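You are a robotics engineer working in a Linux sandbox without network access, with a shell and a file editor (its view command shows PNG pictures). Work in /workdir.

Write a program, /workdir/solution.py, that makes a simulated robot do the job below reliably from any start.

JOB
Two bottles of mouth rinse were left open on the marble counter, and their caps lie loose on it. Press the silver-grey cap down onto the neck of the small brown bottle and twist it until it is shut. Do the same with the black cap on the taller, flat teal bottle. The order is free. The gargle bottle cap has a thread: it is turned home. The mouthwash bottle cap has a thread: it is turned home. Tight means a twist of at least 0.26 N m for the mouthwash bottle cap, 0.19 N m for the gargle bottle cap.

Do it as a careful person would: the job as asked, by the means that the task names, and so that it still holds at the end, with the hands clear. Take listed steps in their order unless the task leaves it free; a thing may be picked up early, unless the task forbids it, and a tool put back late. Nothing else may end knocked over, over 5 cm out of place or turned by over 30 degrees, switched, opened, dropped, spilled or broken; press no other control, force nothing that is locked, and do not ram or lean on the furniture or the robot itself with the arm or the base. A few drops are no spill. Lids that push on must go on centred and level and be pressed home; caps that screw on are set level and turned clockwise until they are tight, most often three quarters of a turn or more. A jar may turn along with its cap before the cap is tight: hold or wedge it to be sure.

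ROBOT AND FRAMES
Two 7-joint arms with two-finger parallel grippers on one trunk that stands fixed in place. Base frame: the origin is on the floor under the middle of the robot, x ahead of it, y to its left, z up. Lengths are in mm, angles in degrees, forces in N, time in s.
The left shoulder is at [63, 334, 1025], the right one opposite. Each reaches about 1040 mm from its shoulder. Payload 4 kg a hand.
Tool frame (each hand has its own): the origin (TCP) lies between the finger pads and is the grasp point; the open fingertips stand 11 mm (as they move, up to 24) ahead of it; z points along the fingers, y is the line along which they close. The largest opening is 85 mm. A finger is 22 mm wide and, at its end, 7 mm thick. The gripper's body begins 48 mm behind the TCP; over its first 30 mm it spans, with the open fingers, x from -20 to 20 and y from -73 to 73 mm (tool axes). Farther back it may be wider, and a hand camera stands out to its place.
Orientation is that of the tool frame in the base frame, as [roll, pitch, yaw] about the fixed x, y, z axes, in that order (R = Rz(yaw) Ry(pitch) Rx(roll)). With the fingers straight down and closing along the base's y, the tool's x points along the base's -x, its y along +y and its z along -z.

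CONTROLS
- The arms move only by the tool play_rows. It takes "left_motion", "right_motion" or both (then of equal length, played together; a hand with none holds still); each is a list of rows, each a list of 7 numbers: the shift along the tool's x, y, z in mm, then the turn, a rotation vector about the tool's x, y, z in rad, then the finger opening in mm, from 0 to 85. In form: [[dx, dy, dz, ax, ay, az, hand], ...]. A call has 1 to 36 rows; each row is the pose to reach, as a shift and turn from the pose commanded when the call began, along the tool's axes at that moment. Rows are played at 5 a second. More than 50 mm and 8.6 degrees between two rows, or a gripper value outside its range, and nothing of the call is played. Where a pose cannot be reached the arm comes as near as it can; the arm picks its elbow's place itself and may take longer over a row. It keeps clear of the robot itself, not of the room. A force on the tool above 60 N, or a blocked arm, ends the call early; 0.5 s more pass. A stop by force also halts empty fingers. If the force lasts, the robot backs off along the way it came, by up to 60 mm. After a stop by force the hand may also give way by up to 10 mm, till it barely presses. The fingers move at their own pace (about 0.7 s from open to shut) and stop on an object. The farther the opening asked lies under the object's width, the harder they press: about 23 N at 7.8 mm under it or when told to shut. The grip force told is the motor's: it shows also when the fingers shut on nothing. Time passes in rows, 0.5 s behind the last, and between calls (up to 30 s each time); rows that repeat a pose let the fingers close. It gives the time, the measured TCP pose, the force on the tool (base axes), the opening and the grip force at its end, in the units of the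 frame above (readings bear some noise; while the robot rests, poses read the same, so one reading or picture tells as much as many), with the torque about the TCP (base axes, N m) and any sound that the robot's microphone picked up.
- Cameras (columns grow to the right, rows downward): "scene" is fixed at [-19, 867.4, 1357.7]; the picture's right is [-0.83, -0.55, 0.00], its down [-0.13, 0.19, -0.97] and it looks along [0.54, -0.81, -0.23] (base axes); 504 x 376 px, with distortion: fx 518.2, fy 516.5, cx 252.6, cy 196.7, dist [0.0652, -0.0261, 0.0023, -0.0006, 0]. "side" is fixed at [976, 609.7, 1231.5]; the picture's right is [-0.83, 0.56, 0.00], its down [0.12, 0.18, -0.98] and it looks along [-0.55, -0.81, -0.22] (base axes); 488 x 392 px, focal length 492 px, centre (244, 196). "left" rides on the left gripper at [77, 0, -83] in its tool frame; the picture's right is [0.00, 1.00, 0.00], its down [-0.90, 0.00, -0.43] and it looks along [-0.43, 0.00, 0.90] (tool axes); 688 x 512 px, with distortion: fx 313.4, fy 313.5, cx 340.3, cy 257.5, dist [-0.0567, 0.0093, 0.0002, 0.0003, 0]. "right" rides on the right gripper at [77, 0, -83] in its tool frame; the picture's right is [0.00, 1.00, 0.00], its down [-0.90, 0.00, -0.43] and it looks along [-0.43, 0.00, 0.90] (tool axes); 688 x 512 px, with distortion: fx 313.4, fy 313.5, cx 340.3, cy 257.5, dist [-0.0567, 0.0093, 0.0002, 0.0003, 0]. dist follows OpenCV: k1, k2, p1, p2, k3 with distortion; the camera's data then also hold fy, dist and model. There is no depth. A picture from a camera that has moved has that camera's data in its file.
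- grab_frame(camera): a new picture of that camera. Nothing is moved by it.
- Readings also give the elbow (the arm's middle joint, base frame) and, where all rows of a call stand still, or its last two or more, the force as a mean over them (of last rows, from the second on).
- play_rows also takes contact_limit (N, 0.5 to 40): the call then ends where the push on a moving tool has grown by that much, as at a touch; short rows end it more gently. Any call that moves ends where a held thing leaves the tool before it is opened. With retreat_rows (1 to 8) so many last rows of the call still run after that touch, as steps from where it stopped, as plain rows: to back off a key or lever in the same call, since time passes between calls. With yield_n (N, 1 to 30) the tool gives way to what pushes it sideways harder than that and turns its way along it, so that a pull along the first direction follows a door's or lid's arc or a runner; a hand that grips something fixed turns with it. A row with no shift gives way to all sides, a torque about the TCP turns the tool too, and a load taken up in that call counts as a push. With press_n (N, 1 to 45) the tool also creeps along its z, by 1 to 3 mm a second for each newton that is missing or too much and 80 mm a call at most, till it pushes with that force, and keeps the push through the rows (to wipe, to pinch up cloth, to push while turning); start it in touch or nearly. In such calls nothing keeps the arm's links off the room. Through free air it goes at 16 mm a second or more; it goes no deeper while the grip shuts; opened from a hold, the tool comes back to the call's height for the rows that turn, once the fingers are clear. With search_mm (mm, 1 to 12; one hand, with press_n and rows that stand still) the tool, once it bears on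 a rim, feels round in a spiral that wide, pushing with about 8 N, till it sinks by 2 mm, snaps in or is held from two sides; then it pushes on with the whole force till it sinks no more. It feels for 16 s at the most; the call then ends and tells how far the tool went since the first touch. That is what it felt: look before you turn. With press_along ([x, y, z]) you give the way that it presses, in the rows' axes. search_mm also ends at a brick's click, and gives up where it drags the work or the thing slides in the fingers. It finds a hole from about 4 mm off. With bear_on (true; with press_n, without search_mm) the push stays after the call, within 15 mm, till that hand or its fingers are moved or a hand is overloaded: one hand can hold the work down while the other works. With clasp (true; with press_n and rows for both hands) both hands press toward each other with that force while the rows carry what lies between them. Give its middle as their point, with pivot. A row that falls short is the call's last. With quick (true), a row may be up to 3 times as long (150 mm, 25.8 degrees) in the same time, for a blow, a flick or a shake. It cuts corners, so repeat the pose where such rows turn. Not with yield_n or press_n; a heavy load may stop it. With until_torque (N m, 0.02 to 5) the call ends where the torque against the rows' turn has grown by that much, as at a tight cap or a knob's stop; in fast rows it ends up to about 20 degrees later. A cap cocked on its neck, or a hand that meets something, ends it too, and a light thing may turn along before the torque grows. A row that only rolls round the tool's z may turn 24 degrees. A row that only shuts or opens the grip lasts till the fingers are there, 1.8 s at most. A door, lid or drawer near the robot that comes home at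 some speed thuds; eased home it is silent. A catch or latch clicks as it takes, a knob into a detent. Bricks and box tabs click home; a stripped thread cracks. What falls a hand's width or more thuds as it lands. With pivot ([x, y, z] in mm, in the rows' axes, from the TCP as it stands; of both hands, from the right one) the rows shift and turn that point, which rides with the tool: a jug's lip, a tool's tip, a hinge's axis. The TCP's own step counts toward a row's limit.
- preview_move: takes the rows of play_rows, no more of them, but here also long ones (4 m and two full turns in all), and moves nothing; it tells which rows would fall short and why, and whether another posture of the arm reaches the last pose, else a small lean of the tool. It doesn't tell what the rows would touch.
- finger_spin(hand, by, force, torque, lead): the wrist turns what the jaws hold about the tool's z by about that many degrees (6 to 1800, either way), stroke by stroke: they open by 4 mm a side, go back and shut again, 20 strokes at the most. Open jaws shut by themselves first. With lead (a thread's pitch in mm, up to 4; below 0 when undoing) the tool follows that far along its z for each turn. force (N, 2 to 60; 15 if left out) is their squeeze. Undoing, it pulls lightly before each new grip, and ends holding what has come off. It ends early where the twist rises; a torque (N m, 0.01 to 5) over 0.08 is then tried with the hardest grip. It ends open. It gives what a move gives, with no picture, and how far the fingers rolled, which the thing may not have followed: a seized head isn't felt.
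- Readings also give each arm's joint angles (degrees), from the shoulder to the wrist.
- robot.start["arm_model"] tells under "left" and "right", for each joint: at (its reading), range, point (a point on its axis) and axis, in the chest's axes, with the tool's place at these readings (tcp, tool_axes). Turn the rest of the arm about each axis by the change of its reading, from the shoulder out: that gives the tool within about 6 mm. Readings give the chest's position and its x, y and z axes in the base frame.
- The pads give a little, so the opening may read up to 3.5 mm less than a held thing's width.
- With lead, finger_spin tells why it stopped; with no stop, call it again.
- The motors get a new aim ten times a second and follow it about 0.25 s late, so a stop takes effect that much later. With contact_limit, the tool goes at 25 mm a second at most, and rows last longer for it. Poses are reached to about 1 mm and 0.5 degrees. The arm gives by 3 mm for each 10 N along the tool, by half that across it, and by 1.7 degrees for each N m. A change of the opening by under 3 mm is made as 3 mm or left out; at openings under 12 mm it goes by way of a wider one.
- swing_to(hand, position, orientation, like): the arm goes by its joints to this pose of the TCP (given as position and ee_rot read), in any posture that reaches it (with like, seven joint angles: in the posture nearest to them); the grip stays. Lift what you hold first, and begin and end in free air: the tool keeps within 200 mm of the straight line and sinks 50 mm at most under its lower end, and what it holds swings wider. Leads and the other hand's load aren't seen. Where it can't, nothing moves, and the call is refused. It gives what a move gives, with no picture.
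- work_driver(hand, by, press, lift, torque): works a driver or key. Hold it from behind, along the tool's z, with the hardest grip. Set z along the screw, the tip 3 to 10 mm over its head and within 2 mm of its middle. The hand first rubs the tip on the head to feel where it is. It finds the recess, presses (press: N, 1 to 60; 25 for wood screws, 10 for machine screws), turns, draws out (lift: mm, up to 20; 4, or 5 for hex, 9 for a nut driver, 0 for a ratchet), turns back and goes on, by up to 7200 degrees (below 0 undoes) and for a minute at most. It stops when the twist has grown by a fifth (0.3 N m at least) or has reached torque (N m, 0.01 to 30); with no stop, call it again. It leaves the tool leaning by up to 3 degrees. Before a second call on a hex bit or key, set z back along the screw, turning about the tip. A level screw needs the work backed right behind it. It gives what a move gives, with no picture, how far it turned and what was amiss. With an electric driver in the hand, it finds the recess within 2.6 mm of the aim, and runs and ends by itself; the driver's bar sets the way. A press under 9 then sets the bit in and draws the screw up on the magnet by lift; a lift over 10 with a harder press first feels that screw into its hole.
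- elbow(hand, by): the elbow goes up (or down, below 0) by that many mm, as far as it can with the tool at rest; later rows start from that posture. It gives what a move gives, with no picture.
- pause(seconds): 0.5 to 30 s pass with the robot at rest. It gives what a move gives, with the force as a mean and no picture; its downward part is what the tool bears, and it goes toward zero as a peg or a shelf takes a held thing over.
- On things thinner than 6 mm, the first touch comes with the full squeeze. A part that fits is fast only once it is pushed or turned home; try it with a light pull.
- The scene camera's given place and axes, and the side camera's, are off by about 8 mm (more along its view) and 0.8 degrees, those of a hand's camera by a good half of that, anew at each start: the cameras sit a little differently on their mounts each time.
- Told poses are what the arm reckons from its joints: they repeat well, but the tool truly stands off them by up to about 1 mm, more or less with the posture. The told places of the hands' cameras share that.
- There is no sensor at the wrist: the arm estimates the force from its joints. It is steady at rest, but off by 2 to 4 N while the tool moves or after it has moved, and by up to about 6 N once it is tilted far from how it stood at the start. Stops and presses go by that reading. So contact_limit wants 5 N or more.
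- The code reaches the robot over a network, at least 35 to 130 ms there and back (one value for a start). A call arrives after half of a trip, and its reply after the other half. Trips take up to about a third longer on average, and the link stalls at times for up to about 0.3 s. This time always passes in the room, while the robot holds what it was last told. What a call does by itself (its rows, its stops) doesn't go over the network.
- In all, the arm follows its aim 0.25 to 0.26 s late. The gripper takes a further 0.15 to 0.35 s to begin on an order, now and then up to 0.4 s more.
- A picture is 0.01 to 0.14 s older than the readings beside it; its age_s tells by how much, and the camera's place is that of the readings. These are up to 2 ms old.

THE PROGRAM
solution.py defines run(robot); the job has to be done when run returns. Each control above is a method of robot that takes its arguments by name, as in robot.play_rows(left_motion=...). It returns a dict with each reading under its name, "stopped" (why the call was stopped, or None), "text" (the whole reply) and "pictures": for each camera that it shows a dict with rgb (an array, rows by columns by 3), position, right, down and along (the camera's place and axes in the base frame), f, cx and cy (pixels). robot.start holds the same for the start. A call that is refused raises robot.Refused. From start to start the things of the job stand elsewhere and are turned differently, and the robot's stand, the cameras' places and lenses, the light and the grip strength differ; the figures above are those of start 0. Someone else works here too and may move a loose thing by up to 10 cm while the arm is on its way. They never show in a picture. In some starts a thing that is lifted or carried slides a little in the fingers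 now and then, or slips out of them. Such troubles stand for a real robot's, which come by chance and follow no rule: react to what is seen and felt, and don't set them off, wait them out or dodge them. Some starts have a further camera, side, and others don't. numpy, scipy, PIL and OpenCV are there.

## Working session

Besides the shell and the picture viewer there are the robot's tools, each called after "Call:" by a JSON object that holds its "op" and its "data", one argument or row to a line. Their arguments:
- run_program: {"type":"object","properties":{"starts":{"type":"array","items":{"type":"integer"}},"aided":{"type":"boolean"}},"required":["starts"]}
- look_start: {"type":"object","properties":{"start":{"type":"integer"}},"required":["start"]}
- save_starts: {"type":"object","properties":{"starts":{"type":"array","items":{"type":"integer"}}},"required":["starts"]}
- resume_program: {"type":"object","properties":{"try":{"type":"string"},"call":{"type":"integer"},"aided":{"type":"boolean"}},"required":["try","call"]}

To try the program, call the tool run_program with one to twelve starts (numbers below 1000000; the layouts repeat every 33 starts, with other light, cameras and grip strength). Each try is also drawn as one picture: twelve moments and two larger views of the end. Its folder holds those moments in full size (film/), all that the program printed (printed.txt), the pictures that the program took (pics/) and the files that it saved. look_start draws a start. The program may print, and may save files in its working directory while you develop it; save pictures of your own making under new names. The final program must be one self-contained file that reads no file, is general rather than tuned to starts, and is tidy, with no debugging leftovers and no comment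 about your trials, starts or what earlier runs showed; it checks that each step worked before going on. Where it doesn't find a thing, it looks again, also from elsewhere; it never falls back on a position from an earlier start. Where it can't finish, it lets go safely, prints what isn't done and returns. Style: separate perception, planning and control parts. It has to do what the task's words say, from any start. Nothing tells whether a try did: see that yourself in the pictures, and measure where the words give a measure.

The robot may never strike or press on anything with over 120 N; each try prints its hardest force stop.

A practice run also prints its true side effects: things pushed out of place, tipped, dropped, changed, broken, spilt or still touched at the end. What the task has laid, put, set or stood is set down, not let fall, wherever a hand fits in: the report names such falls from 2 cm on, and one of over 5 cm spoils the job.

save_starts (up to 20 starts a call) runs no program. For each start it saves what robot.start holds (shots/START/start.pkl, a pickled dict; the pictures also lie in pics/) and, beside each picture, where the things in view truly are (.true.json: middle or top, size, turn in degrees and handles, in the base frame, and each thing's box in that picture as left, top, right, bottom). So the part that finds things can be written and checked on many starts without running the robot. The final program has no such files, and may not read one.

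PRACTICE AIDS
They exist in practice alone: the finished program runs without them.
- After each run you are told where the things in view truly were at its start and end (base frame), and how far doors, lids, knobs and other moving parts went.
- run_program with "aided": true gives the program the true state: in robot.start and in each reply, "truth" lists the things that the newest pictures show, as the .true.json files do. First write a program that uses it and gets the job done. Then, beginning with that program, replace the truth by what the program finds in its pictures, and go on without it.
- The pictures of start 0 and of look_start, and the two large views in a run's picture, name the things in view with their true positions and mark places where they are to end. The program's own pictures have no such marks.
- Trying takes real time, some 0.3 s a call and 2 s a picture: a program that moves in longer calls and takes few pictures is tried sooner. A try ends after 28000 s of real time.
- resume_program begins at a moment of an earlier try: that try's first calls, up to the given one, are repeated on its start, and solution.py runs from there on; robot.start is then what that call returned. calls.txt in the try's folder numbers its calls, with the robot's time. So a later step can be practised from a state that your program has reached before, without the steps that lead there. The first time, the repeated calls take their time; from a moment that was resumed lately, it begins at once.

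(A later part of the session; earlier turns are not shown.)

```bash
cd /workdir && cat src/20_perception.py
```

```text
# ======================================================================================
# Perception: the hand cameras' true mounts, the counter, the things and the clutter
# ======================================================================================


def blur(image, sigma):
    return cv2.GaussianBlur(image, (0, 0), sigma)


def lookup(image, pixels):
    """The image's values at pixels, which may have any leading shape."""
    flat = np.ascontiguousarray(pixels, dtype=np.float32).reshape(-1, 2)
    padded = np.vstack([flat, np.zeros((1024 - len(flat) % 1024, 2), np.float32)]).reshape(-1, 1024, 2)
    values = cv2.remap(image, padded, None, cv2.INTER_LINEAR, borderMode=cv2.BORDER_CONSTANT)
    return values.reshape(-1, *image.shape[2:])[:len(flat)].reshape(*pixels.shape[:-1], *image.shape[2:])


def ramp(values, zero, one):
    return np.clip((values - zero) / (one - zero), 0, 1)


def grid_of(*ticks):
    return np.stack(np.meshgrid(*ticks, indexing="ij"), axis=-1)


class Camera:
    """A lens at a place; the columns of `axes` are the picture's right, down and along."""

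    def __init__(self, picture, position, axes):
        self.position, self.axes = position, axes
        self.focal = np.array([picture["f"], picture.get("fy", picture["f"])], dtype=float)
        self.centre = np.array([picture["cx"], picture["cy"]], dtype=float)
        self.distortion = np.array(picture.get("dist", np.zeros(5)), dtype=float)

    def flatten(self, points):
        """Points on the plane one unit ahead of the lens, kept within a wide cone."""
        local = (points - self.position) @ self.axes
        return np.clip(local[..., :2] / np.maximum(local[..., 2:], 1e-3), -2.5, 2.5)

    def project(self, points):
        flat = self.flatten(points)
        x, y = flat[..., 0], flat[..., 1]
        k1, k2, p1, p2, k3 = self.distortion
        r2 = np.minimum(x * x + y * y, 2.6)
        radial = 1 + r2 * (k1 + r2 * (k2 + r2 * k3))
        bent = np.stack([x * radial + 2 * p1 * x * y + p2 * (r2 + 2 * x * x),
                         y * radial + 2 * p2 * x * y + p1 * (r2 + 2 * y * y)], axis=-1)
        return bent * self.focal + self.centre

    def bearings(self, pixels):
        """Unit rays through pixels, in the camera's axes."""
        flat = ((pixels - self.centre) / self.focal).reshape(-1, 1, 2)
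        flat = cv2.undistortPoints(flat, np.eye(3), self.distortion).reshape(-1, 2)
        return unit(np.column_stack([flat, np.ones(len(flat))]))


class View:
    """A picture from a hand, with the tool's place and the fingers' opening at that time."""

    def __init__(self, hand, picture, position, axes, opening):
        self.hand, self.picture, self.opening = hand, picture, opening
        self.tool_position, self.tool_axes = position, axes
        self.rgb = np.asarray(picture["rgb"], dtype=np.float32)
        told = Rotation.from_matrix(np.column_stack([picture[key] for key in ("right", "down", "along")]))
        self.told_mount = axes.T @ (np.asarray(picture["position"]) - position), axes.T @ told.as_matrix()
        self.mount(*self.told_mount)

    def mount(self, position, axes):
        """Places the camera by its mount, given in the tool frame."""
        self.camera = Camera(self.picture, self.tool_position + self.tool_axes @ position, self.tool_axes @ axes)
        self.open_sight = np.ones(self.rgb.shape[:2], np.float32)
        for low, high in hand_boxes(round(min(self.opening, WIDE_OPEN)))[:7]:
            corners = grid_of(*np.linspace(low, high, 5).T) @ self.tool_axes.T + self.tool_position
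            self.cover(self.open_sight, corners, 3)

    def cover(self, mask, points, border):
        """Clears a mask where a convex thing shows, with a border in pixels."""
        points = points.reshape(-1, 3)
        points = points[(points - self.camera.position) @ self.camera.axes[:, 2] > 5]
        if len(points):
            hull = cv2.convexHull(np.round(self.camera.project(points)).astype(np.int32))
            cv2.fillConvexPoly(mask, hull, 0)
            cv2.polylines(mask, [hull], True, 0, 2 * border + 1)

    def sees(self, points):
        return lookup(self.open_sight, self.camera.project(points)) > 0.99

    def balance(self, white):
        """Sets up brightness and tint, relative to the counter's colour."""
        logs = np.log((blur(self.rgb, 0.8) + 8) / (white + 8))
        self.bright = np.exp(logs.mean(axis=2))
        self.red, self.blue = logs[..., 0] - logs[..., 1], logs[..., 2] - logs[..., 1]
        self.tints = {shape: look.tint(self).astype(np.float32) for shape, look in LOOKS.items()}
        self._slopes = {}

    def steps(self, points, normals, shape, sigma):
        """The steps of three shades and of a shape's tint across an edge, at its points."""
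        if (shape, sigma) not in self._slopes:
            shades = [self.bright, 2 * self.bright * self.red, 2 * self.bright * self.blue, self.tints[shape]]
            smooth = blur(np.dstack(shades).astype(np.float32), sigma)
            self._slopes[shape, sigma] = [
                cv2.Sobel(smooth, cv2.CV_32F, *order, scale=np.hypot(sigma, 1.0) * 2.5 / 8)
                for order in ((1, 0), (0, 1))]
        pixels = self.camera.project(points)
        across, down = (lookup(slope, pixels) for slope in self._slopes[shape, sigma])
        return across * normals[:, :1] + down * normals[:, 1:]

    def sharpness(self, points, normals, shape, sigma):
        """How well an edge shows, from 0 to 1: a faint edge all along beats a few strong bits."""
        steps = np.linalg.norm(self.steps(points, normals, shape, sigma)[..., :3], axis=-1)
        return (steps / (steps + 0.1)).sum(axis=-1) / (len(normals) + 20)


# ---- calibration ----

def pad_edges():
    """Points on the edges of the open finger pads (tool frame), and the ways to their dark sides."""
    lines = [((-11, 42.5, -20), (-11, 42.5, 5), (1, 0, 0), 12),
             ((-6, 42.5, 11.7), (6, 42.5, 11.7), (0, 0, -1), 6),
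             ((11, 43.8, -23), (11, 43.8, 4), (0, -1, 0), 12),
             ((10.3, 43.4, 9.6), (10.3, 47.5, 9.6), (0, 0, -1), 6)]
    points, alongs, darks = (np.vstack(part) for part in zip(*[
        (np.linspace(a, b, count), np.tile(np.subtract(b, a), (count, 1)), np.tile(dark, (count, 1)))
        for a, b, dark, count in lines]))
    return [np.vstack([part, part * (1, -1, 1)]) for part in (points, alongs, darks)]


def find_pad_edges(views):
    """Where one hand's pictures show the pads' edges: tool points, pixels and edge normals."""
    view = views[0]
    camera = Camera(view.picture, *view.told_mount)
    grey = np.mean([v.rgb.mean(axis=2) for v in views], axis=0)
    points, alongs, darks = pad_edges()
    tangents = unit(camera.project(points + 0.05 * alongs) - camera.project(points))
    normals = tangents[:, ::-1] * (1, -1)
    normals *= np.sign(((camera.project(points) - camera.project(points + darks)) * normals).sum(axis=1))[:, None]

    def rise(image, pixels, reach):
        return lookup(image, pixels + reach * normals) - lookup(image, pixels - reach * normals)

    shift = np.zeros(3)
    for span, sigma in ((18.0, 3.0), (3.0, 1.2), (0.7, 0.7)):
        shifts = shift + grid_of(*[np.linspace(-span, span, 19)] * 3).reshape(-1, 3) @ camera.axes.T
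        rises = rise(blur(np.log(grey + 8), sigma), camera.project(points + shifts[:, None]), sigma)
        shift = shifts[np.minimum(rises, 0.6).sum(axis=1).argmax()]
    offsets = np.linspace(-2.5, 2.5, 51)[:, None, None]
    pixels = camera.project(points + shift) + offsets * normals
    best = rise(blur(grey, 0.7), pixels, 0.7).argmax(axis=0)
    return points, pixels[best, np.arange(len(points))], normals


def match_features(views):
    """Pairs of rays to the same spot, as (first view, second view, rays in the one, in the other)."""
    sift, found = cv2.SIFT_create(2000, contrastThreshold=0.012), []
    for view in views:
        grey = cv2.createCLAHE(2.0, (4, 4)).apply(blur(view.rgb.mean(axis=2), 0.7).astype(np.uint8))
        keys, marks = sift.detectAndCompute(grey, cv2.erode(view.open_sight, np.ones((41, 41))).astype(np.uint8))
        found.append((view.camera.bearings(np.array([key.pt for key in keys])), marks))
    pairs = []
    for a, b in itertools.combinations(range(len(views)), 2):
        matches = [(best.queryIdx, best.trainIdx)
                   for best, second in cv2.BFMatcher().knnMatch(found[a][1], found[b][1], 2)
                   if best.distance < 0.8 * second.distance]
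        if matches:
            first, second = np.transpose(matches)
            pairs.append((views[a], views[b], found[a][0][first], found[b][0][second]))
    return pairs


def ray_misses(a, b, rays_a, rays_b):
    """By how many pixels pairs of rays from two cameras fail to meet."""
    rays_a, rays_b, base = rays_a @ a.axes.T, rays_b @ b.axes.T, unit(b.position - a.position)
    spread_ = np.hypot(*(np.linalg.norm(np.cross(base, rays), axis=1) for rays in (rays_a, rays_b)))
    return a.focal[0] * (np.cross(rays_a, rays_b) @ base) / spread_


def calibrate(views):
    """The cameras' true mounts, from the finger pads and from spots that several pictures share,
    and the points in the room that these spots are."""
    by_hand = {hand: [view for view in views if view.hand == hand] for hand in HANDS}
    pads = {hand: find_pad_edges(by_hand[hand]) for hand in HANDS}
    pairs = []
    for a, b, rays_a, rays_b in match_features(views):
        near = np.abs(ray_misses(a.camera, b.camera, rays_a, rays_b)) < 14
        pairs.append((a, b, rays_a[near], rays_b[near]))

    def mounts_of(errors):
        return {hand: (by_hand[hand][0].told_mount[0] + error[:3],
                       by_hand[hand][0].told_mount[1] @ Rotation.from_rotvec(error[3:], degrees=True).as_matrix())
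                for hand, error in zip(HANDS, errors.reshape(2, 6))}

    def misses(errors):
        mounts = mounts_of(errors)
        cameras = {view: Camera(view.picture, view.tool_position + view.tool_axes @ mounts[view.hand][0],
                                view.tool_axes @ mounts[view.hand][1]) for view in views}
        parts = [ray_misses(cameras[a], cameras[b], *rays) for a, b, *rays in pairs]
        for hand, (points, pixels, normals) in pads.items():
            shown = Camera(by_hand[hand][0].picture, *mounts[hand]).project(points)
            parts.append(np.tile(((shown - pixels) * normals).sum(axis=1), 2))
        return np.concatenate([*parts, errors * np.tile([0.03] * 3 + [0.4] * 3, 2)])

    errors = np.zeros(12)
    for scale in (10.0, 2.0, 0.5):
        errors = optimize.least_squares(misses, errors, loss="cauchy", f_scale=scale).x
    mounts = mounts_of(errors)
    for view in views:
        view.mount(*mounts[view.hand])
    spots = []
    for a, b, rays_a, rays_b in pairs:
        met = np.abs(ray_misses(a.camera, b.camera, rays_a, rays_b)) < 1
        rays_a, rays_b = rays_a[met] @ a.camera.axes.T, rays_b[met] @ b.camera.axes.T
        normal = np.cross(rays_a, rays_b)
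        depths = (np.cross(b.camera.position - a.camera.position, rays_b) * normal).sum(1) / (normal ** 2).sum(1)
        spots.append((a.camera.position + depths[:, None] * rays_a)[np.linalg.norm(normal, axis=1) > 0.25])
    return mounts, np.vstack(spots)


# ---- the counter ----

def find_counter(views, spots):
    """The height of the counter's top and the x of its front edge."""
    heights = spots[(spots[:, 2] > 600) & (spots[:, 2] < 1050), 2]
    if len(heights) < 40:
        raise Trouble("the counter doesn't show")
    top = heights[(np.abs(heights[:, None] - heights) < 2.5).sum(axis=1).argmax()]
    top = np.median(heights[np.abs(heights - top) < 4])
    xs = np.arange(380.0, 720.0, 2.0)
    plane = grid_of(xs, np.arange(-300.0, 301.0, 10.0), [top])[:, :, 0]
    rises = np.zeros(len(xs))
    for view in views:
        grey = blur(np.log(view.rgb.mean(axis=2) + 8), 1.0)
        ahead, behind = (plane + (side, 0, 0) for side in (4, -4))
        rise = lookup(grey, view.camera.project(ahead)) - lookup(grey, view.camera.project(behind))
        rises += (np.clip(rise, -0.3, 0.3) * view.sees(ahead) * view.sees(behind)).sum(axis=1)
    return float(top), float(xs[ndimage.gaussian_filter1d(rises, 1.5).argmax()])


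def counter_colour(views, top, edge):
    plane = grid_of(edge + np.arange(15.0, 300.0, 8.0), np.arange(-280.0, 281.0, 8.0), [top]).reshape(-1, 3)
    return np.median(np.vstack([lookup(view.rgb, view.camera.project(plane[view.sees(plane)]))
                                for view in views]), axis=0)


# ---- the things ----

@dataclass(frozen=True)
class Look:
    """How a shape shows: `parts` are convex, given by sections like the shape's own, `patch` is
    a part that has the thing's colour all over, `tint` tells how much each pixel has of it, and
    `telling` is the colour support that tells the thing from all else on the counter."""
    parts: tuple
    patch: tuple
    tint: object
    telling: float
    overlaid: bool = False      # whether one part's outline shows within another's


def neutral(view, most):
    """Grey and black look bluish beside the warm marble."""
    cool = blur(view.blue - view.red, 1.0)
    return ramp(cool, 0.025, 0.055) * ramp(cool, most + 0.06, most)


CAP_SIDE = ((0, 16.7, 16.7), (18.6, 16.7, 16.7), (20, 15.2, 15.2))
CAP_FACE = ((19, 16.4, 16.4),)
GARGLE_BODY = ((1, 26.5, 26.5), (83, 26.5, 26.5), (108.2, 16.9, 16.9))
GARGLE_NECK = ((108.2, 12.5, 12.5), (124, 12.5, 12.5))
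MOUTHWASH_BODY = ((0, 38.8, 20.6), (159, 38.8, 20.6), (189.5, 19.3, 9.7))
MOUTHWASH_NECK = ((188.8, 12.9, 12.9), (206, 12.9, 12.9))
LIQUID = ((99, 38.2, 20.1),)
SQUARENESS = 2.5       # of the flat bottle's section; an ellipse has 2
LOOKS = {
    GARGLE: Look((GARGLE_BODY, GARGLE_NECK), GARGLE_BODY[1:],
                 lambda view: ramp(view.bright, 0.55, 0.4) * ramp(view.red - view.blue, 0.08, 0.2), 0.16),
    MOUTHWASH: Look((MOUTHWASH_BODY, MOUTHWASH_NECK, LIQUID), LIQUID,
                    lambda view: ramp(-view.red, 0.2, 0.55) * ramp(view.blue, 0.06, 0.0), 0.16, overlaid=True),
    GREY_CAP: Look((CAP_SIDE, CAP_FACE), CAP_SIDE,
                   lambda view: neutral(view, 0.12) * ramp(view.bright, 0.28, 0.4) * ramp(view.bright, 1.35, 1.2),
                   0.47, overlaid=True),
    BLACK_CAP: Look((CAP_SIDE,), CAP_SIDE,
                    lambda view: ramp(view.bright, 0.65, 0.4) * ramp(np.hypot(view.red, view.blue), 0.17, 0.11),
                    0.45)}


def parts_of(thing):
    """The parts that show: on a capped bottle, the cap in place of the neck."""
    parts = LOOKS[thing.shape].parts
    if not thing.capped:
        return parts
    body, neck, *others = parts
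    return body, tuple((neck[0][0] + height, *halves) for height, *halves in CAP_SIDE), *others


def solid(thing, sections):
    """Points round the sections of a part."""
    heights, lengths, widths = np.transpose(sections)[..., None]
    power = np.where(lengths > widths, 2 / SQUARENESS, 1.0)
    turns = np.radians(np.arange(0.0, 360.0, 4.0))
    along, across = (np.sign(wave(turns)) * np.abs(wave(turns)) ** power for wave in (np.cos, np.sin))
    return (thing.foot + (lengths * along)[..., None] * level(thing.yaw) + heights[..., None] * UP
            + (widths * across)[..., None] * level(thing.yaw + 90.0)).reshape(-1, 3)


def contour(camera, points):
    """Evenly spaced points on a convex part's outline, and their outward normals in the picture."""
    flat = camera.flatten(points)
    hull = cv2.convexHull(flat.astype(np.float32), returnPoints=False)[:, 0]
    hull = np.append(hull, hull[0])
    run = np.append(0, np.cumsum(np.linalg.norm(np.diff(flat[hull], axis=0), axis=1)))
    count = int(np.clip(run[-1] * camera.focal[0] / 3, 40, 130))
    marks = np.linspace(0, run[-1], count, endpoint=False)
    here, ahead = (np.column_stack([np.interp(marks + lead, run, axis) for axis in points[hull].T])
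                   for lead in (0.0, 1e-4))
    return here, unit(camera.project(ahead) - camera.project(here))[:, ::-1] * (1, -1)


def outline(view, thing, parts):
    """The edges of a thing's parts that a view shows: points and normals."""
    camera, found = view.camera, []
    for part in parts:
        points, normals = contour(camera, solid(thing, part))
        shown = view.sees(points)
        for other in () if LOOKS[thing.shape].overlaid else set(parts) - {part}:
            hull = cv2.convexHull(camera.project(solid(thing, other)).astype(np.float32))
            shown &= [cv2.pointPolygonTest(hull, tuple(pixel), True) < 1 for pixel in camera.project(points)]
        found.append((points[shown], normals[shown]))
    return [np.vstack(column) for column in zip(*found)]


def edge_scores(view, thing, shifts, step):
    """How well a view bears the thing's outline out, with the thing moved by each shift.
    `step` is the spacing of the shifts, which tells how much to blur."""
    pixels_per_mm = view.camera.focal[0] / np.linalg.norm(thing.foot + thing.top / 2 * UP - view.camera.position)
    sigma = 2.0 ** np.clip(np.round(np.log2(0.5 * step * pixels_per_mm)), 0, 3) * 0.8
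    points, normals = outline(view, thing, parts_of(thing))
    scores = view.sharpness(points + shifts[:, None], normals, thing.shape, sigma)
    if step > 0.9:
        points, normals = outline(view, thing, [LOOKS[thing.shape].patch])
        fading = -view.steps(points + shifts[:, None], normals, thing.shape, sigma)[..., 3]
        scores += step / 4 * fading.sum(axis=1) / (len(points) + 20)
    return scores


def fit(views, thing, reach, rise=0.0, turn=0.0):
    """Moves a thing to where its outline lies on the pictures' edges, from coarse to fine:
    by about `reach` across the counter, `rise` up or down and `turn` in yaw."""
    height = thing.foot[2]
    step, count = min(reach / 3, 4.0), max(int(reach / 4), 3)
    turns = np.arange(-turn, turn + 1, 10.0) if turn and thing.shape.is_flat else np.zeros(1)
    while step > 0.15:
        ticks = np.arange(-count, count + 1) * step
        lifts = ticks[(np.abs(thing.foot[2] + ticks - height) <= rise) & (step < 3) | (ticks == 0)]
        shifts = grid_of(ticks, ticks, lifts).reshape(-1, 3)
        tries = [replace(thing, yaw=thing.yaw + angle) for angle in turns]
        scores = np.array([sum(edge_scores(view, turned, shifts, step) for view in views) for turned in tries])
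        best_try, best_shift = np.unravel_index(scores.argmax(), scores.shape)
        thing = replace(tries[best_try], foot=thing.foot + shifts[best_shift])
        step, count = step / 2, 4 if rise else 3
        turns = np.linspace(-4, 4, 5) * step if len(turns) > 1 else turns
    return thing, scores.max() / len(views)


def colour_support(views, thing):
    """How much more of the thing's colour there is just inside its patch's outline than outside."""
    gains = []
    for view in views:
        points, normals = outline(view, thing, [LOOKS[thing.shape].patch])
        pixels = view.camera.project(points)
        gap = 4.0 * view.camera.focal[0] / np.linalg.norm(points - view.camera.position, axis=1, keepdims=True)
        inside, outside = (lookup(view.tints[thing.shape], pixels + side * gap * normals) for side in (-1, 1))
        gains.append(inside - outside)
    gains = np.concatenate(gains)
    return gains.sum() / (len(gains) + 10)


def colour_peaks(views, shape, top, edge):
    """The few places on the counter where the pictures agree best on a shape's colour."""
    feet = grid_of(edge + np.arange(0.0, 380.0, 5.0), np.arange(-420.0, 421.0, 5.0), [top])[:, :, 0]
    height = LOOKS[shape].patch[-1][0] - 4.0
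    ring = level(np.arange(0.0, 360.0, 45.0))
    scores, counts = np.zeros((2, *feet.shape[:2]))
    for view in views:
        core, around = (lookup(view.tints[shape], view.camera.project(
            feet[:, :, None] + height * UP + radius * ring)).mean(axis=-1) for radius in (8.0, shape.width))
        shown = view.sees(feet + height * UP)
        scores += shown * (core - 0.7 * around)
        counts += shown
    scores = blur(scores / (counts + 1.0), 1.0)
    peaks = np.argwhere((scores == ndimage.maximum_filter(scores, 9)) & (scores > 0.12))
    return [feet[tuple(peak)] for peak in sorted(peaks, key=lambda peak: -scores[tuple(peak)])[:3]]


# ---- a cap in the fingers ----

PAD_FACE = np.array([0.6, 5.55])      # its edges, outward from the gripping face


def find_fingers(view, other, shape):
    """Where a view shows the TCP of the other hand, which is shut on a cap: by the light, crisp
    side faces of its pads. This leaves the errors of both arms' told poses out."""
    facing = np.sign((view.camera.position - other.tool_position) @ other.tool_axes[:, 0])
    sides = (other.opening / 2 + PAD_FACE[:, None]) * (1, -1)
    lines = grid_of([11 * facing], sides.ravel(), np.arange(4.0, 19.0))[0].reshape(-1, 3)
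    points = lines @ other.tool_axes.T + other.tool_position
    points = points[view.sees(points)]
    normals = unit(view.camera.project(points + other.tool_axes[:, 2]) - view.camera.project(points))[:, ::-1] * (1, -1)
    shift = np.zeros(3)
    for span, sigma in ((3.5, 1.6), (0.7, 0.8)):
        ticks = np.linspace(-span, span, 25)
        shifts = shift + grid_of(ticks, ticks, [0.0]).reshape(-1, 3)
        shift = shifts[view.sharpness(points + shifts[:, None], normals, shape, sigma).argmax()]
    return other.tool_position + shift


def find_held_cap(views, tcps, shape, below):
    """From the TCP, which each view has at its own place, to the middle of a held cap's rim, and
    how well the cap shows. The jaws keep it midway; `below` is where it is expected."""
    x_axis, offset = views[-1].tool_axes[:, 0], -below * UP
    for span, sigma in ((10.0, 1.6), (1.2, 0.8)):
        ticks = np.linspace(-span, span, 31)
        shifts = grid_of(ticks, ticks).reshape(-1, 2) @ np.array([x_axis, UP])
        scores = 0.0
        for view, tcp in zip(views, tcps):
            points, normals = contour(view.camera, solid(Thing(shape, tcp + offset), CAP_SIDE))
            arcs = np.abs(normals[:, 1]) > 0.6
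            arcs &= (normals[:, 1] > 0) | (view is views[-1])
            scores = scores + view.sharpness(points[arcs] + shifts[:, None], normals[arcs], shape, sigma)
        offset = offset + shifts[scores.argmax()]
    return offset, scores.max() / len(views)


# ---- the clutter ----

MAP_STEP = 2.0
UNKNOWN_HEIGHT = 260.0
WORK_DEPTH, WORK_FLANK = 350.0, 180.0      # the work area: from the edge, and beside the things


def survey_plane(views, things, plane):
    """For each view: where it has the plane in sight, where the things of the job hide it, and
    where it shows the marble's colour."""
    masks = []
    for view in views:
        pixels, free = view.camera.project(plane), np.ones_like(view.open_sight)
        for thing in things:
            view.cover(free, thing.points(), 4)
        bright, red, blue, free = (lookup(image, pixels) for image in (view.bright, view.red, view.blue, free))
        shown, plain = view.sees(plane), (bright > 0.5) & (np.hypot(red, blue) < 0.08)
        masks.append((shown, shown & (free < 0.99), shown & (free >= 0.99) & plain))
    return np.swapaxes(masks, 0, 1)


def map_clutter(views, things, top, edge, flanks):
    """Where most views show another colour than the marble's, something stands, as high as the
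    lowest point through which a camera sees the counter. White things don't show that way, so
    all that lies outside the work area counts as taken."""
    plane = grid_of(edge + np.arange(1.0, 500.0, MAP_STEP), np.arange(-659.0, 660.0, MAP_STEP), [top])[:, :, 0]
    shown, hidden, plain = survey_plane(views, things, plane)
    coloured = (shown & ~hidden & ~plain).sum(axis=0) > 2.5 * plain.sum(axis=0) + 0.4 * hidden.sum(axis=0)
    coloured &= plane[..., 0] > edge + 12
    for thing in things:
        coloured &= thing.distance(plane) > 10.0
    coloured = ndimage.binary_dilation(ndimage.binary_erosion(coloured, iterations=4), iterations=5)
    spacing = int(Clutter.CELL / MAP_STEP)
    feet, taken = plane[1::spacing, 1::spacing], coloured[1::spacing, 1::spacing]
    heights = UNKNOWN_HEIGHT * taken
    for view, bare in zip(views, (plain & ~coloured).astype(np.float32)):
        eye = view.camera.position
        for height in np.arange(Clutter.CELL, min(UNKNOWN_HEIGHT, eye[2] - top - 40), Clutter.CELL):
            hits = eye + (feet + height * UP - eye) * (eye[2] - top) / (eye[2] - top - height)
            clear = lookup(bare, ((hits - plane[0, 0]) / MAP_STEP)[..., 1::-1]) > 0.99
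            heights[clear] = np.minimum(heights[clear], height)
    heights = ndimage.maximum_filter(heights, 5) * taken
    outside = (feet[..., 0] > edge + WORK_DEPTH) | (feet[..., 1] < flanks[0]) | (feet[..., 1] > flanks[1])
    heights[outside] = UNKNOWN_HEIGHT
    front = 25
    return Clutter(plane[0, 0] - (1 + front * Clutter.CELL, 1, 0), np.pad(heights, ((front, 0), (0, 0))))


# ---- all of it together ----

CLEAR_OUTLINE = 0.32       # the least edge score of a thing that is really there
TRACKING_REACH = 20.0


class Eyes:
    """Tells from the hands' pictures where things are. The first survey sets it up."""

    def __init__(self):
        self.mounts = self.whites = self.plane = self.edge = self.flanks = None

    def set_up(self, views):
        self.mounts, spots = calibrate(views)
        self.plane, self.edge = find_counter(views, spots)
        self.whites = {hand: counter_colour([view for view in views if view.hand == hand], self.plane, self.edge)
                       for hand in HANDS}

    def prepare(self, view):
        view.mount(*self.mounts[view.hand])
        view.balance(self.whites[view.hand])
        return view

    def search(self, views, shape):
        """The thing of this shape that stands on the counter, or None."""
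        fits = [fit(views, Thing(shape, foot), 12.0, turn=90.0)
                for foot in colour_peaks(views, shape, self.plane, self.edge)]
        supports = [colour_support(views, thing) * (score > CLEAR_OUTLINE) for thing, score in fits]
        if supports and max(supports) > LOOKS[shape].telling:
            return fits[np.argmax(supports)][0]
        return None

    def survey(self, views, before):
        """The world as both hands' pictures show it. `before` is the last one, if there is one:
        it has the better measure of the counter's height, and the turns that don't show."""
        if self.whites is None:
            self.set_up(views)
        views, things = [self.prepare(view) for view in views], []
        for job in JOBS:
            bottle = self.search(views, job.bottle)
            if bottle and self.wears_cap(views, job, bottle):
                things.append(fit(views, replace(bottle, capped=True), 4.0, turn=10.0)[0])
            else:
                things += filter(None, (bottle, self.search(views, job.cap)))
        if not things:
            raise Trouble("neither bottles nor caps show")
        sides = [thing.foot[1] for thing in things]
        flanks = self.flanks or (min(sides) - WORK_FLANK, max(sides) + WORK_FLANK)
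        if len(things) == 2 * len(JOBS):
            self.flanks = flanks
        world = World(self.plane, self.edge, map_clutter(views, things, self.plane, self.edge, flanks))
        for thing in things:
            known = before.things.get(thing.shape, thing) if before else thing
            world = world.with_thing(replace(thing, yaw=known.yaw + thing.shape.is_flat * wrap(thing.yaw - known.yaw, 180)))
        return world.levelled(before.top) if before else world

    @staticmethod
    def wears_cap(views, job, bottle):
        return colour_support(views, job.seated_cap(bottle)) > 0.3

    @staticmethod
    def track(view, thing, close):
        """The thing near where it is expected, or None. From close by, a bottle's height shows, too."""
        rise = 4.0 if close and thing.shape not in CAPS else 0.0
        seen, score = fit([view], thing, TRACKING_REACH, rise, turn=10.0)
        there = score > CLEAR_OUTLINE and colour_support([view], seen) > 0.1
        return seen if there and np.linalg.norm(seen.foot - thing.foot) < TRACKING_REACH + 5.0 else None

    @staticmethod
    def held_cap(holder_view, capper_view, shape, below):
        """The middle of a held cap's rim as the holder sees it, and the way to there from the TCP."""
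        tcp = find_fingers(holder_view, capper_view, shape)
        offset, score = find_held_cap([holder_view, capper_view], [tcp, capper_view.tool_position], shape, below)
        if score < 0.25:
            raise Trouble(f"the {shape.name} doesn't show in the fingers")
        return tcp + offset, offset

    @staticmethod
    def cap_gap(view, job, bottle):
        """How far above its seat the cap is on a bottle, as the holder sees it."""
        lifts = np.arange(-3.0, 9.0, 0.2)
        return lifts[edge_scores(view, job.seated_cap(bottle), lifts[:, None] * UP, 0.2).argmax()]
```

```bash
cd /workdir && cat tools/dev.py tools/mk.sh tools/off.py tools/t1.py tools/tw.py tools/t.sh tools/p.sh; ls runs; ls runs/013_start0 | head -20
```

```text
# ---------------- development wrapper (never part of the final program) ----------------
import pickle, traceback
np.set_printoptions(precision=1, suppress=True, linewidth=200)
class _Spy:
    def __init__(s, robot):
        s._r = robot; s.start = robot.start; s.Refused = robot.Refused; s.truth = {}; s.n = 0; s.st = dict(robot.start)
        s.log = open('log.txt', 'w'); s.shots = open('shots.pkls', 'wb'); s._note(robot.start)
    def _note(s, r):
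        for t in r.get('truth') or []: s.truth[t['name']] = t
    def __getattr__(s, name):
        def f(**kw):
            import inspect
            s.n += 1
            where = '/'.join(fr.function for fr in inspect.stack(0)[1:12][::-1] if fr.function not in ('call', 'play', 'steer', 'work', 'run', 'step', 'picture', 'look', '<module>', 'move', 'f', 'advance', 'main', 'follow') and fr.function[0] != '_')
            try: r = getattr(s._r, name)(**kw)
            except Exception as e:
                print(s.n, where, name, 'EXC', e, file=s.log, flush=True); raise
            s._note(r); s.st.update(r)
            if name == 'grab_frame':
                h = kw['camera']; p = dict(r['pictures'][h]); p['png'] = cv2.imencode('.png', p.pop('rgb'))[1]
                pickle.dump(dict(n=s.n, cam=h, tag=where, pic=p, truth=r.get('truth'), state={k: v for k, v in s.st.items() if k not in ('pictures', 'truth', 'text', 'arm_model')}), s.shots); s.shots.flush()
                tt = [f"{t['name'][:1]}{'C' if 'cap' in t['name'] else ''}{t['centre']}y{t.get('yaw')}t{t.get('tilt')}".replace('.0', '').replace(' ', '') for t in r.get('truth') or [] if t['name'].startswith(('gargle b', 'mouthwash'))]
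                print(s.n, where, 'PIC', h, *tt, file=s.log, flush=True)
            elif name != 'pause':
                h = kw.get('hand') or ('left' if 'left_motion' in kw else 'right'); st = s.st
                ex = [l for l in r['text'].split('\n') if not l.startswith(('left_', 'right_', 'chest', 'time')) and 'joints allow' not in l]
                o = {k: v for k, v in kw.items() if k in ('press_n', 'contact_limit', 'until_torque')}
                print(s.n, f"{st['time']:.0f}s", where, h[0], o or '', 'p', np.array(st[h + '_position']), 'F', np.array(st[h + '_force']), 'Mz', st[h + '_moment'][2], st[OTHER[h] + '_moment'][2], 'w', st[h + '_gripper_width'], 'j', np.round(st[h + '_joint angles']).astype(int), ex or '', file=s.log, flush=True)
            return r
        return f
_run = run
def run(robot):
    global SPY
    SPY = _Spy(robot)
    import builtins
    _p = builtins.print
    def pr(*a, **k):
        _p(*a, **k)
        if 'file' not in k: _p('>>>', *a, file=SPY.log, flush=True)
    globals()['print'] = pr
    def wrapf(name):
        g = getattr(Eyes, name)
        def w(*a):
            r = g(*a)
            if name == 'track':
                th = a[1]; t = SPY.truth.get(th.shape.name)
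                d = lambda x: (x.foot - [*t['centre'][:2], t['foot_top_z'][0]]) if t else ''
                print('    track', th.shape.name, 'None' if r is None else f"moved {r.foot - th.foot} {r.yaw - th.yaw:.1f} err {d(r)} e {edge_scores(a[0], r, np.zeros((1, 3)), 0.2)[0]:.2f} c {colour_support([a[0]], r):.2f}", file=SPY.log)
            elif name == 'survey':
                print('    world', round(r.top, 1), r.edge, *[f"{t.shape.name[:1]}{'C' if t.shape in CAPS else '+' * t.capped}{t.foot[:2]}{t.yaw:.0f}" for t in r.things.values()], file=SPY.log)
            else: print('   ', name, r, file=SPY.log)
            return r
        setattr(Eyes, name, w if name == 'survey' else staticmethod(w))
    for n in ('track', 'held_cap', 'survey'): wrapf(n)
    _run(SPY)
#!/bin/bash
cd /workdir
case $1 in
 truth) (cat src/10_models.py; sed -n '/^CLUT/,/return Clutter/p' tools/tw.py; cat tools/truth_eyes.py src/30_planning.py src/40_control.py src/50_job.py tools/dev.py) > solution.py;;
 dev) cat src/*.py tools/dev.py > solution.py;;
 final) cat src/*.py > solution.py;;
esac
python3 -c "import ast;ast.parse(open('/workdir/solution.py').read())" && wc -l solution.py
# offline helpers, appended after the sources
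import pickle,sys,time,glob,os
np.set_printoptions(precision=2,suppress=True,linewidth=200)
def shots(run):
    out=[]; f=open(f'/workdir/runs/{run}/shots.pkls','rb')
    while True:
        try: out.append(pickle.load(f))
        except Exception: return out
def mkview(e):
    p=dict(e['pic']); h=e['cam']; st=e['state']
    if 'png' in p: p['rgb']=cv2.imdecode(p.pop('png'),1)
    v=View(h,p,np.array(st[h+'_position']),Rotation.from_euler('xyz',st[h+'_ee_rot'],degrees=True).as_matrix(),st[h+'_gripper_width']); v.e=e
    return v
def TR(es):
    T={}
    for e in (es if isinstance(es,list) else [es]):
        for t in e['truth'] or []: T[t['name']]=t
    return T
def tthing(T,shape):
    t=T[shape.name]; return Thing(shape,np.array([*t['centre'][:2],t['foot_top_z'][0]]),t['yaw'])
def surveys(S):
    out=[];cur=[]
    for e in S:
        if e['tag'].endswith('survey') or e['tag']=='s': cur.append(e)
        if len(cur)==6: out.append(cur); cur=[]
    return out
def load_run(run):
    return pickle.load(open(f'/workdir/runs/{run}/shots.pkl','rb')) if run.startswith('010') else shots(run)
RUNS=['010_start2','010_start5','010_start16','010_start18','011_start1']+[f'012_start{s}' for s in (0,3,4,6,7,8,9)]
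def sheet(imgs, cols, path, scale=1.0):
    h=max(i.shape[0] for i in imgs); w=max(i.shape[1] for i in imgs)
    S=np.zeros(((len(imgs)+cols-1)//cols*h,cols*w,3),np.uint8)
    for k,i in enumerate(imgs):
        r,c=divmod(k,cols); i=np.clip(i,0,255).astype(np.uint8)
        S[r*h:r*h+i.shape[0],c*w:c*w+i.shape[1]]=i[...,None] if i.ndim==2 else i[...,::-1]
    if scale!=1: S=cv2.resize(S,None,fx=scale,fy=scale,interpolation=cv2.INTER_AREA if scale<1 else cv2.INTER_CUBIC)
    cv2.imwrite(path,S)
FULL=['011_start1']+[f'012_start{s}' for s in (3,4,6,7,8,9)]
def aims(S):
    """(index, shape, stage) of the aim pictures"""
    out=[]; i=0
    while i<len(S):
        if S[i]['tag'].endswith('aim'):
            j=i
            while j+1<len(S) and S[j+1]['tag']==S[i]['tag'] and S[j+1]['cam']==S[i]['cam']: j+=1
            T=TR(S[max(0,j-12):j+1]); p=np.array(S[j]['state'][S[j]['cam']+'_position'])
            sh=min([s for s in LOOKS if s.name in T],key=lambda s:tthing(T,s).distance(p))
            if j-i==3 or 'take' not in S[i]['tag']: out+=[(k,sh,k-i if 'take' in S[i]['tag'] else 4) for k in range(i,j+1)]
            i=j
        i+=1
    return out
def ready(e,cal):
    v=mkview(e); v.mount(*cal[0][v.hand]); v.balance(cal[3][v.hand]); return v
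def draw(v,th,col,parts=None,im=None):
    im=v.rgb.copy() if im is None else im
    for p in v.camera.project(outline(v,th,parts or LOOKS[th.shape].parts)[0]): cv2.circle(im,tuple(np.round(p).astype(int)),1,col,-1)
    return im
def centres(S):
    out=[]
    for i,e in enumerate(S):
        if e['tag'].endswith('centre_cap'):
            T=TR(e); p=np.array(e['state'][e['cam']+'_position'])
            job=min([j for j in JOBS if j.bottle.name in T],key=lambda j:tthing(T,j.bottle).distance(p)); out.append((i,job))
    return out
def desc(m,w): return f"{m.grasp.thing.shape.name[:4]}{'C' if m.grasp.thing.shape in CAPS else ''} {m.grasp.hand[0]} h={m.grasp.grip[3]:.0f} p={m.grasp.grip[4]:.0f} tw={m.grasp.twist:.0f} c={m.grasp.cost:.0f} ->{m.end[:2]-(w.edge,0)},{m.end[3]:.0f} n={len(m.path)} up={m.path[0][2]-m.grasp.grip[2]:.0f}"
def simulate(w,tag):
    for job in JOBS:
        t=time.time(); out=[]; home=w.things[job.bottle]; moved=False
        try:
            for k in range(4):
                m,fin=plan_job(w,job); out.append(desc(m,w))
                if fin: break
                moved|=m.grasp.thing.shape==job.bottle
                w=w.with_thing(m.grasp.thing_at(m.end))
            else: out.append('LOOP')
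            w=w.without(job.cap)
            if moved:
                m=plan_return(w,home); out.append('RET '+desc(m,w)); w=w.with_thing(m.grasp.thing_at(m.end))
        except Trouble as e: out.append('FAIL '+str(e))
        print(tag,w.edge,f"{time.time()-t:.0f}s",' | '.join(out),flush=True)
if __name__=='__main__' and len(sys.argv)>1:
    for s in eval(sys.argv[1]): simulate(truth_world(s),s)
# worlds for offline planner tests, with clutter maps that the program made (appended after the sources)
import pickle
MAPS=pickle.load(open('/workdir/tools/maps.pkl','rb'))
def truth_clutter(edge,dy,top=850.):
    e,t,d,corner,H=min(MAPS.values(),key=lambda m:abs(m[0]-edge)+0.5*abs(m[2]-dy))
    return Clutter(corner+(edge-e,dy-d,top-t),H)
import json,time,sys
np.set_printoptions(precision=0,suppress=True,linewidth=170)
LAY=json.load(open('/workdir/tools/layouts.json'))
def truth_world(s):
    l=LAY[str(s)]; e,dy=l['edge'],l['dy']
    T=[Thing(GARGLE,np.array([*l['g'],850.])),Thing(MOUTHWASH,np.array([*l['m'],850.]),l['yaw']),Thing(GREY_CAP,np.array([e+90,170+dy,850.])),Thing(BLACK_CAP,np.array([e+80,-170+dy,850.]))]
    return World(850.,e,truth_clutter(e,dy),{t.shape:t for t in T})
#!/bin/bash
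# t.sh TEST argA argB : two halves in parallel
cd /workdir; cat src/10_models.py src/30_planning.py tools/tw.py tools/t1.py > /tmp/t.py; [ $1 != t1 ] && cat src/10_models.py src/30_planning.py tools/tw.py <(sed '/^if __name__/,$d' tools/t1.py) tools/$1.py > /tmp/t.py
export OMP_NUM_THREADS=1 OPENBLAS_NUM_THREADS=1; (python3 /tmp/t.py "$2" > /tmp/a.txt 2>&1 & python3 /tmp/t.py "$3" > /tmp/b.txt 2>&1; wait); cat /tmp/a.txt /tmp/b.txt
#!/bin/bash
cd /workdir; t=$1; shift; cat src/10*.py src/20*.py src/30*.py tools/off.py tools/$t.py > /tmp/p_$t.py; OMP_NUM_THREADS=1 OPENBLAS_NUM_THREADS=1 python3 /tmp/p_$t.py "$@"
002_start0
003_start0
004_start1
005_start1
006_start1
007_start1
008_start1
009_start1
010_start16
010_start18
010_start2
010_start5
011_start1
012_start0
012_start3
012_start4
012_start5
012_start6
012_start7
012_start8
012_start9
013_start0
013_start8
calls.txt
film
film.png
log.txt
pics
printed.txt
shots.pkls
solution.py
```

```bash
cd /workdir && cat runs/013_start0/printed.txt | cut -c1-200; grep -n '>>>' runs/013_start0/log.txt | cut -c1-200; wc -l runs/013_start0/log.txt
```

```text
the gargle bottle cap doesn't get tight; letting go and looking again
the gargle bottle cap doesn't get tight; letting go and looking again
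the fingers shut to 47 mm, which isn't the mouthwash bottle; letting go and looking again
the mouthwash bottle cap doesn't get tight; letting go and looking again
the gargle bottle cap doesn't get tight; letting go and looking again
the left hand was stopped: stopped in row 2 (left hand): the arm was blocked; the commanded pose is now the measured one; letting go and looking again
the mouthwash bottle cap bears 0.48 N m and is -1.2 mm over its seat
the left hand was stopped: stopped in row 2 (left hand): the arm was blocked; the commanded pose is now the measured one; letting go and looking again
the gargle bottle cap doesn't get tight; letting go and looking again
not done: the gargle bottle cap isn't tight on its bottle
88:>>> the gargle bottle cap doesn't get tight; letting go and looking again
200:>>> the gargle bottle cap doesn't get tight; letting go and looking again
260:>>> the fingers shut to 47 mm, which isn't the mouthwash bottle; letting go and looking again
404:>>> the mouthwash bottle cap doesn't get tight; letting go and looking again
516:>>> the gargle bottle cap doesn't get tight; letting go and looking again
618:>>> the left hand was stopped: stopped in row 2 (left hand): the arm was blocked; the commanded pose is now the measured one; letting go and looking again
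728:>>> the mouthwash bottle cap bears 0.48 N m and is -1.2 mm over its seat
861:>>> the left hand was stopped: stopped in row 2 (left hand): the arm was blocked; the commanded pose is now the measured one; letting go and looking again
980:>>> the gargle bottle cap doesn't get tight; letting go and looking again
1069:>>> not done: the gargle bottle cap isn't tight on its bottle
1069 runs/013_start0/log.txt
```

```bash
cd /workdir && sed -n '18,90p' runs/013_start0/log.txt | grep -v ' PIC ' | sed 's/ j \[.*\] / /' | cut -c1-210
```

```text
23 62s hold_at_station/take/swing r  p [ 620.1 -269.8 1170.2] F [-1.1  0.9 -1.2] Mz -0.46 -0.15 w 85.1 
24 62s hold_at_station/take/set_fingers r  p [ 619.9 -270.  1170.5] F [-0.8  0.1 -1.1] Mz -0.37 -0.15 w 85.1 
25 66s hold_at_station/take r  p [ 690.4   69.2 1139.1] F [-0.9  0.8 -0.2] Mz -0.35 -0.27 w 85.1 
28 69s hold_at_station/take r  p [ 689.9   68.2 1087.8] F [-1.9  1.4  0.8] Mz -0.46 -0.25 w 85.1 
31 71s hold_at_station/take r  p [ 689.7   68.2 1035.7] F [-2.5  0.9 -0.1] Mz -0.23 -0.25 w 85.1 
34 74s hold_at_station/take r  p [689.4  68.9 983.8] F [-2.8 -0.3  0.4] Mz -0.06 -0.25 w 85.1 
37 77s hold_at_station/take r  p [689.5  68.4 931.6] F [-1.6  0.6 -0.2] Mz -0.43 -0.26 w 85.1 
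    track gargle bottle moved [-0.5  0.2  0. ] 0.0 err [-0.2 -0.2 -0.1] e 0.55 c 0.65
40 81s hold_at_station/take r {'contact_limit': 14.0} p [731.3  68.3 918.9] F [-3.1  1.  -0.5] Mz -0.42 -0.26 w 85.1 
    track gargle bottle moved [-0.5  0.   0. ] 0.0 err [-0.8 -0.2 -0.1] e 0.53 c 0.66
43 85s hold_at_station/take r {'contact_limit': 14.0} p [772.3  67.4 907.1] F [-1.8  0.7 -0.2] Mz -0.37 -0.26 w 85.1 
    track gargle bottle moved [ 0.5 -0.2 -0.8] 0.0 err [-0.2 -0.5 -0.8] e 0.53 c 0.63
46 88s hold_at_station/take/close_on/grip/set_fingers r  p [772.1  67.8 907.5] F [-1.6  0.7 -0.2] Mz -0.36 -0.26 w 53.2 
47 89s hold_at_station/bring/carry r  p [772.8  67.7 920.3] F [-1.   0.5 -2.6] Mz -0.43 -0.26 w 53.2 
48 92s hold_at_station/bring/carry r  p [658.6  81.4 920.8] F [-0.6 -0.1 -3.3] Mz -0.31 -0.26 w 53.2 
49 95s hold_at_station/bring/set_down r {'contact_limit': 10.0} p [659.1  81.2 907.6] F [-2.   1.1  2.5] Mz -0.43 -0.26 w 53.2 
50 96s hold_at_station/bring/set_down/set_fingers r  p [658.4  81.  906.1] F [-1.7  0.5 -0.1] Mz -0.32 -0.26 w 63.6 
51 97s hold_at_station/bring/set_down r  p [658.6  81.  906.3] F [-1.6  0.5 -0.1] Mz -0.32 -0.26 w 63.6 
    track gargle bottle moved [ 1.  -0.5  0. ] 0.0 err [-0.6  0.5 -0.8] e 0.52 c 0.53
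54 100s hold_at_station/close_on/grip/set_fingers r  p [658.5  81.  906.3] F [-1.8  0.2 -0.1] Mz -0.28 -0.25 w 53.2 
    track gargle bottle moved [ 0.2 -0.2  0. ] 0.0 err [-0.4  0.3 -0.8] e 0.53 c 0.47
57 103s fetch/take/swing l  p [ 500.1  320.1 1180. ] F [-1.9  3.4  1.3] Mz -0.26 -0.28 w 85.1 
58 104s fetch/take/set_fingers l  p [ 500.1  320.1 1180. ] F [-1.9  3.4  1.2] Mz -0.25 -0.28 w 62.5 
59 107s fetch/take l  p [ 651.5  183.9 1068.6] F [-0.9  1.4  0.1] Mz 0.03 -0.29 w 62.5 
60 109s fetch/take l  p [ 671.8  179.9 1019.1] F [ 2.  -0.2  2.3] Mz -0.03 -0.26 w 62.5 
61 110s fetch/take l  p [690.5 173.9 969.9] F [-1.6  0.5  0.4] Mz 0.06 -0.26 w 62.5 
62 112s fetch/take l  p [710.2 169.6 920.4] F [-0.1  1.5  0.6] Mz 0.11 -0.29 w 62.5 
    track gargle bottle cap moved [-0.5  0.2  0. ] 0.0 err [-0.5 -0.5 -0.8] e 0.43 c 0.29
65 115s fetch/take l {'contact_limit': 14.0} p [709.4 169.1 897.3] F [-2.2  1.   1.3] Mz -0.01 -0.29 w 62.5 
    track gargle bottle cap moved [0. 0. 0.] 0.0 err [-0.5 -0.5 -0.8] e 0.43 c 0.33
68 118s fetch/take l {'contact_limit': 14.0} p [709.5 169.7 874.9] F [0.8 0.  1.5] Mz 0.02 -0.28 w 62.5 
    track gargle bottle cap moved [0.2 0.  0. ] 0.0 err [-0.2 -0.5 -0.8] e 0.42 c 0.31
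71 120s fetch/take/close_on/grip/set_fingers l  p [709.2 170.1 875. ] F [0.2 0.6 1.9] Mz -0.03 -0.31 w 33.2 
72 122s fetch/carry l  p [709.8 169.3 890. ] F [0.2 1.5 1.1] Mz -0.03 -0.28 w 33.2 
73 125s fetch/carry l  p [ 680.4  148.4 1006. ] F [-1.   1.1  0.6] Mz -0.11 -0.28 w 33.2 
74 128s fetch/carry l  p [ 667.2   79.5 1005.4] F [1.3 1.8 0.5] Mz -0.05 -0.27 w 33.2 
    held_cap (array([666.8,  79.3, 980.5]), array([  0.4,  -0.1, -25. ]))
79 132s start_thread/roll l  p [ 667.    78.3 1005.7] F [-0.1  2.6  0.9] Mz -0.12 -0.27 w 33.2 
80 136s start_thread/press l {'press_n': 8.0} p [667.2  79.  985.9] F [-1.6  1.6  6.9] Mz -0.05 -0.31 w 33.2 
81 139s start_thread/roll l {'press_n': 8.0} p [667.5  80.  984.6] F [-1.4  2.2  9.5] Mz -0.1 -0.46 w 33.2 
82 143s start_thread/has_caught/is_held_down l {'contact_limit': 12.0} p [668.4  79.6 989.9] F [-0.3  3.2 -7.6] Mz -0.13 -0.32 w 33.2 
83 145s start_thread/has_caught/press l {'press_n': 4.0} p [667.9  79.2 984.6] F [-0.8  1.8  5.3] Mz -0.04 -0.38 w 33.2 
84 146s tighten/set_fingers l  p [668.   79.5 980.7] F [1.  1.2 1.6] Mz -0.08 -0.23 w 62.0 
85 150s tighten l  p [668.1  79.2 985.9] F [1.8 1.4 1.9] Mz -0.11 -0.22 w 62.0 
86 168s tighten l  p [668.   79.9 983.9] F [-1.1  0.2  1.5] Mz -0.09 -0.19 w 49.3 ['fingers rolled: 143.0', 'strokes: 3', 'stopped: the twist at the wrist rose to the torque asked for']
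87 170s tighten/borne_twist/grip/set_fingers l  p [667.9  80.  984. ] F [-1.   0.3  1. ] Mz -0.09 -0.23 w 33.7 
88 172s tighten/borne_twist/roll l {'until_torque': 0.31} p [668.2  79.9 984. ] F [-0.6 -0.2 -0.1] Mz -0.09 -0.31 w 33.2 ['stopped in row 4 (left hand): the torque grew by the amount asked; the commanded pose i
89 173s tighten/borne_twist/set_fingers l  p [668.2  79.9 984.1] F [-0.4 -0.3 -0.1] Mz -0.17 -0.25 w 62.5 
90 185s tighten l  p [668.3  80.  984.3] F [-1.7  0.9  1.3] Mz -0.12 -0.59 w 49.3 ['fingers rolled: 2.0', 'strokes: 2', 'stopped: the twist at the wrist rose to the torque asked for']
91 187s tighten/borne_twist/grip/set_fingers l  p [668.4  80.3 984.7] F [-1.8  1.3  2. ] Mz -0.16 -0.56 w 33.2 
92 188s tighten/borne_twist/roll l {'until_torque': 0.31} p [668.4  80.  984.7] F [0.1 1.7 1.3] Mz 0.0 -0.56 w 33.2 ['stopped in row 4 (left hand): the torque grew by the amount asked; the commanded pose is now
93 189s tighten/borne_twist/set_fingers l  p [668.3  80.  984.7] F [0.5 1.6 0.8] Mz -0.11 -0.46 w 62.5 
94 202s tighten l  p [667.8  79.1 984.9] F [0.8 2.6 1. ] Mz -0.12 -0.28 w 49.5 ['fingers rolled: 2.0', 'strokes: 2', 'stopped: the twist at the wrist rose to the torque asked for']
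95 204s tighten/borne_twist/grip/set_fingers l  p [667.8  79.1 985.1] F [0.9 2.5 1. ] Mz -0.12 -0.27 w 33.7 
96 206s tighten/borne_twist/roll l {'until_torque': 0.31} p [667.8  78.8 985.1] F [-0.8  1.1 -2. ] Mz -0.06 -0.27 w 33.7 ['stopped in row 4 (left hand): the torque grew by the amount asked; the commanded pose i
97 207s tighten/borne_twist/set_fingers l  p [667.8  78.9 985.2] F [-0.8  1.4 -2.1] Mz -0.11 -0.25 w 62.5 
>>> the gargle bottle cap doesn't get tight; letting go and looking again
98 208s let_go/withdraw/set_fingers l  p [667.8  78.9 985.1] F [-0.8  1.5 -2.2] Mz -0.11 -0.23 w 62.5 
99 209s let_go/withdraw l  p [667.6  78.9 999.2] F [-0.4  0.3 -1.1] Mz -0.25 -0.22 w 62.5 
```

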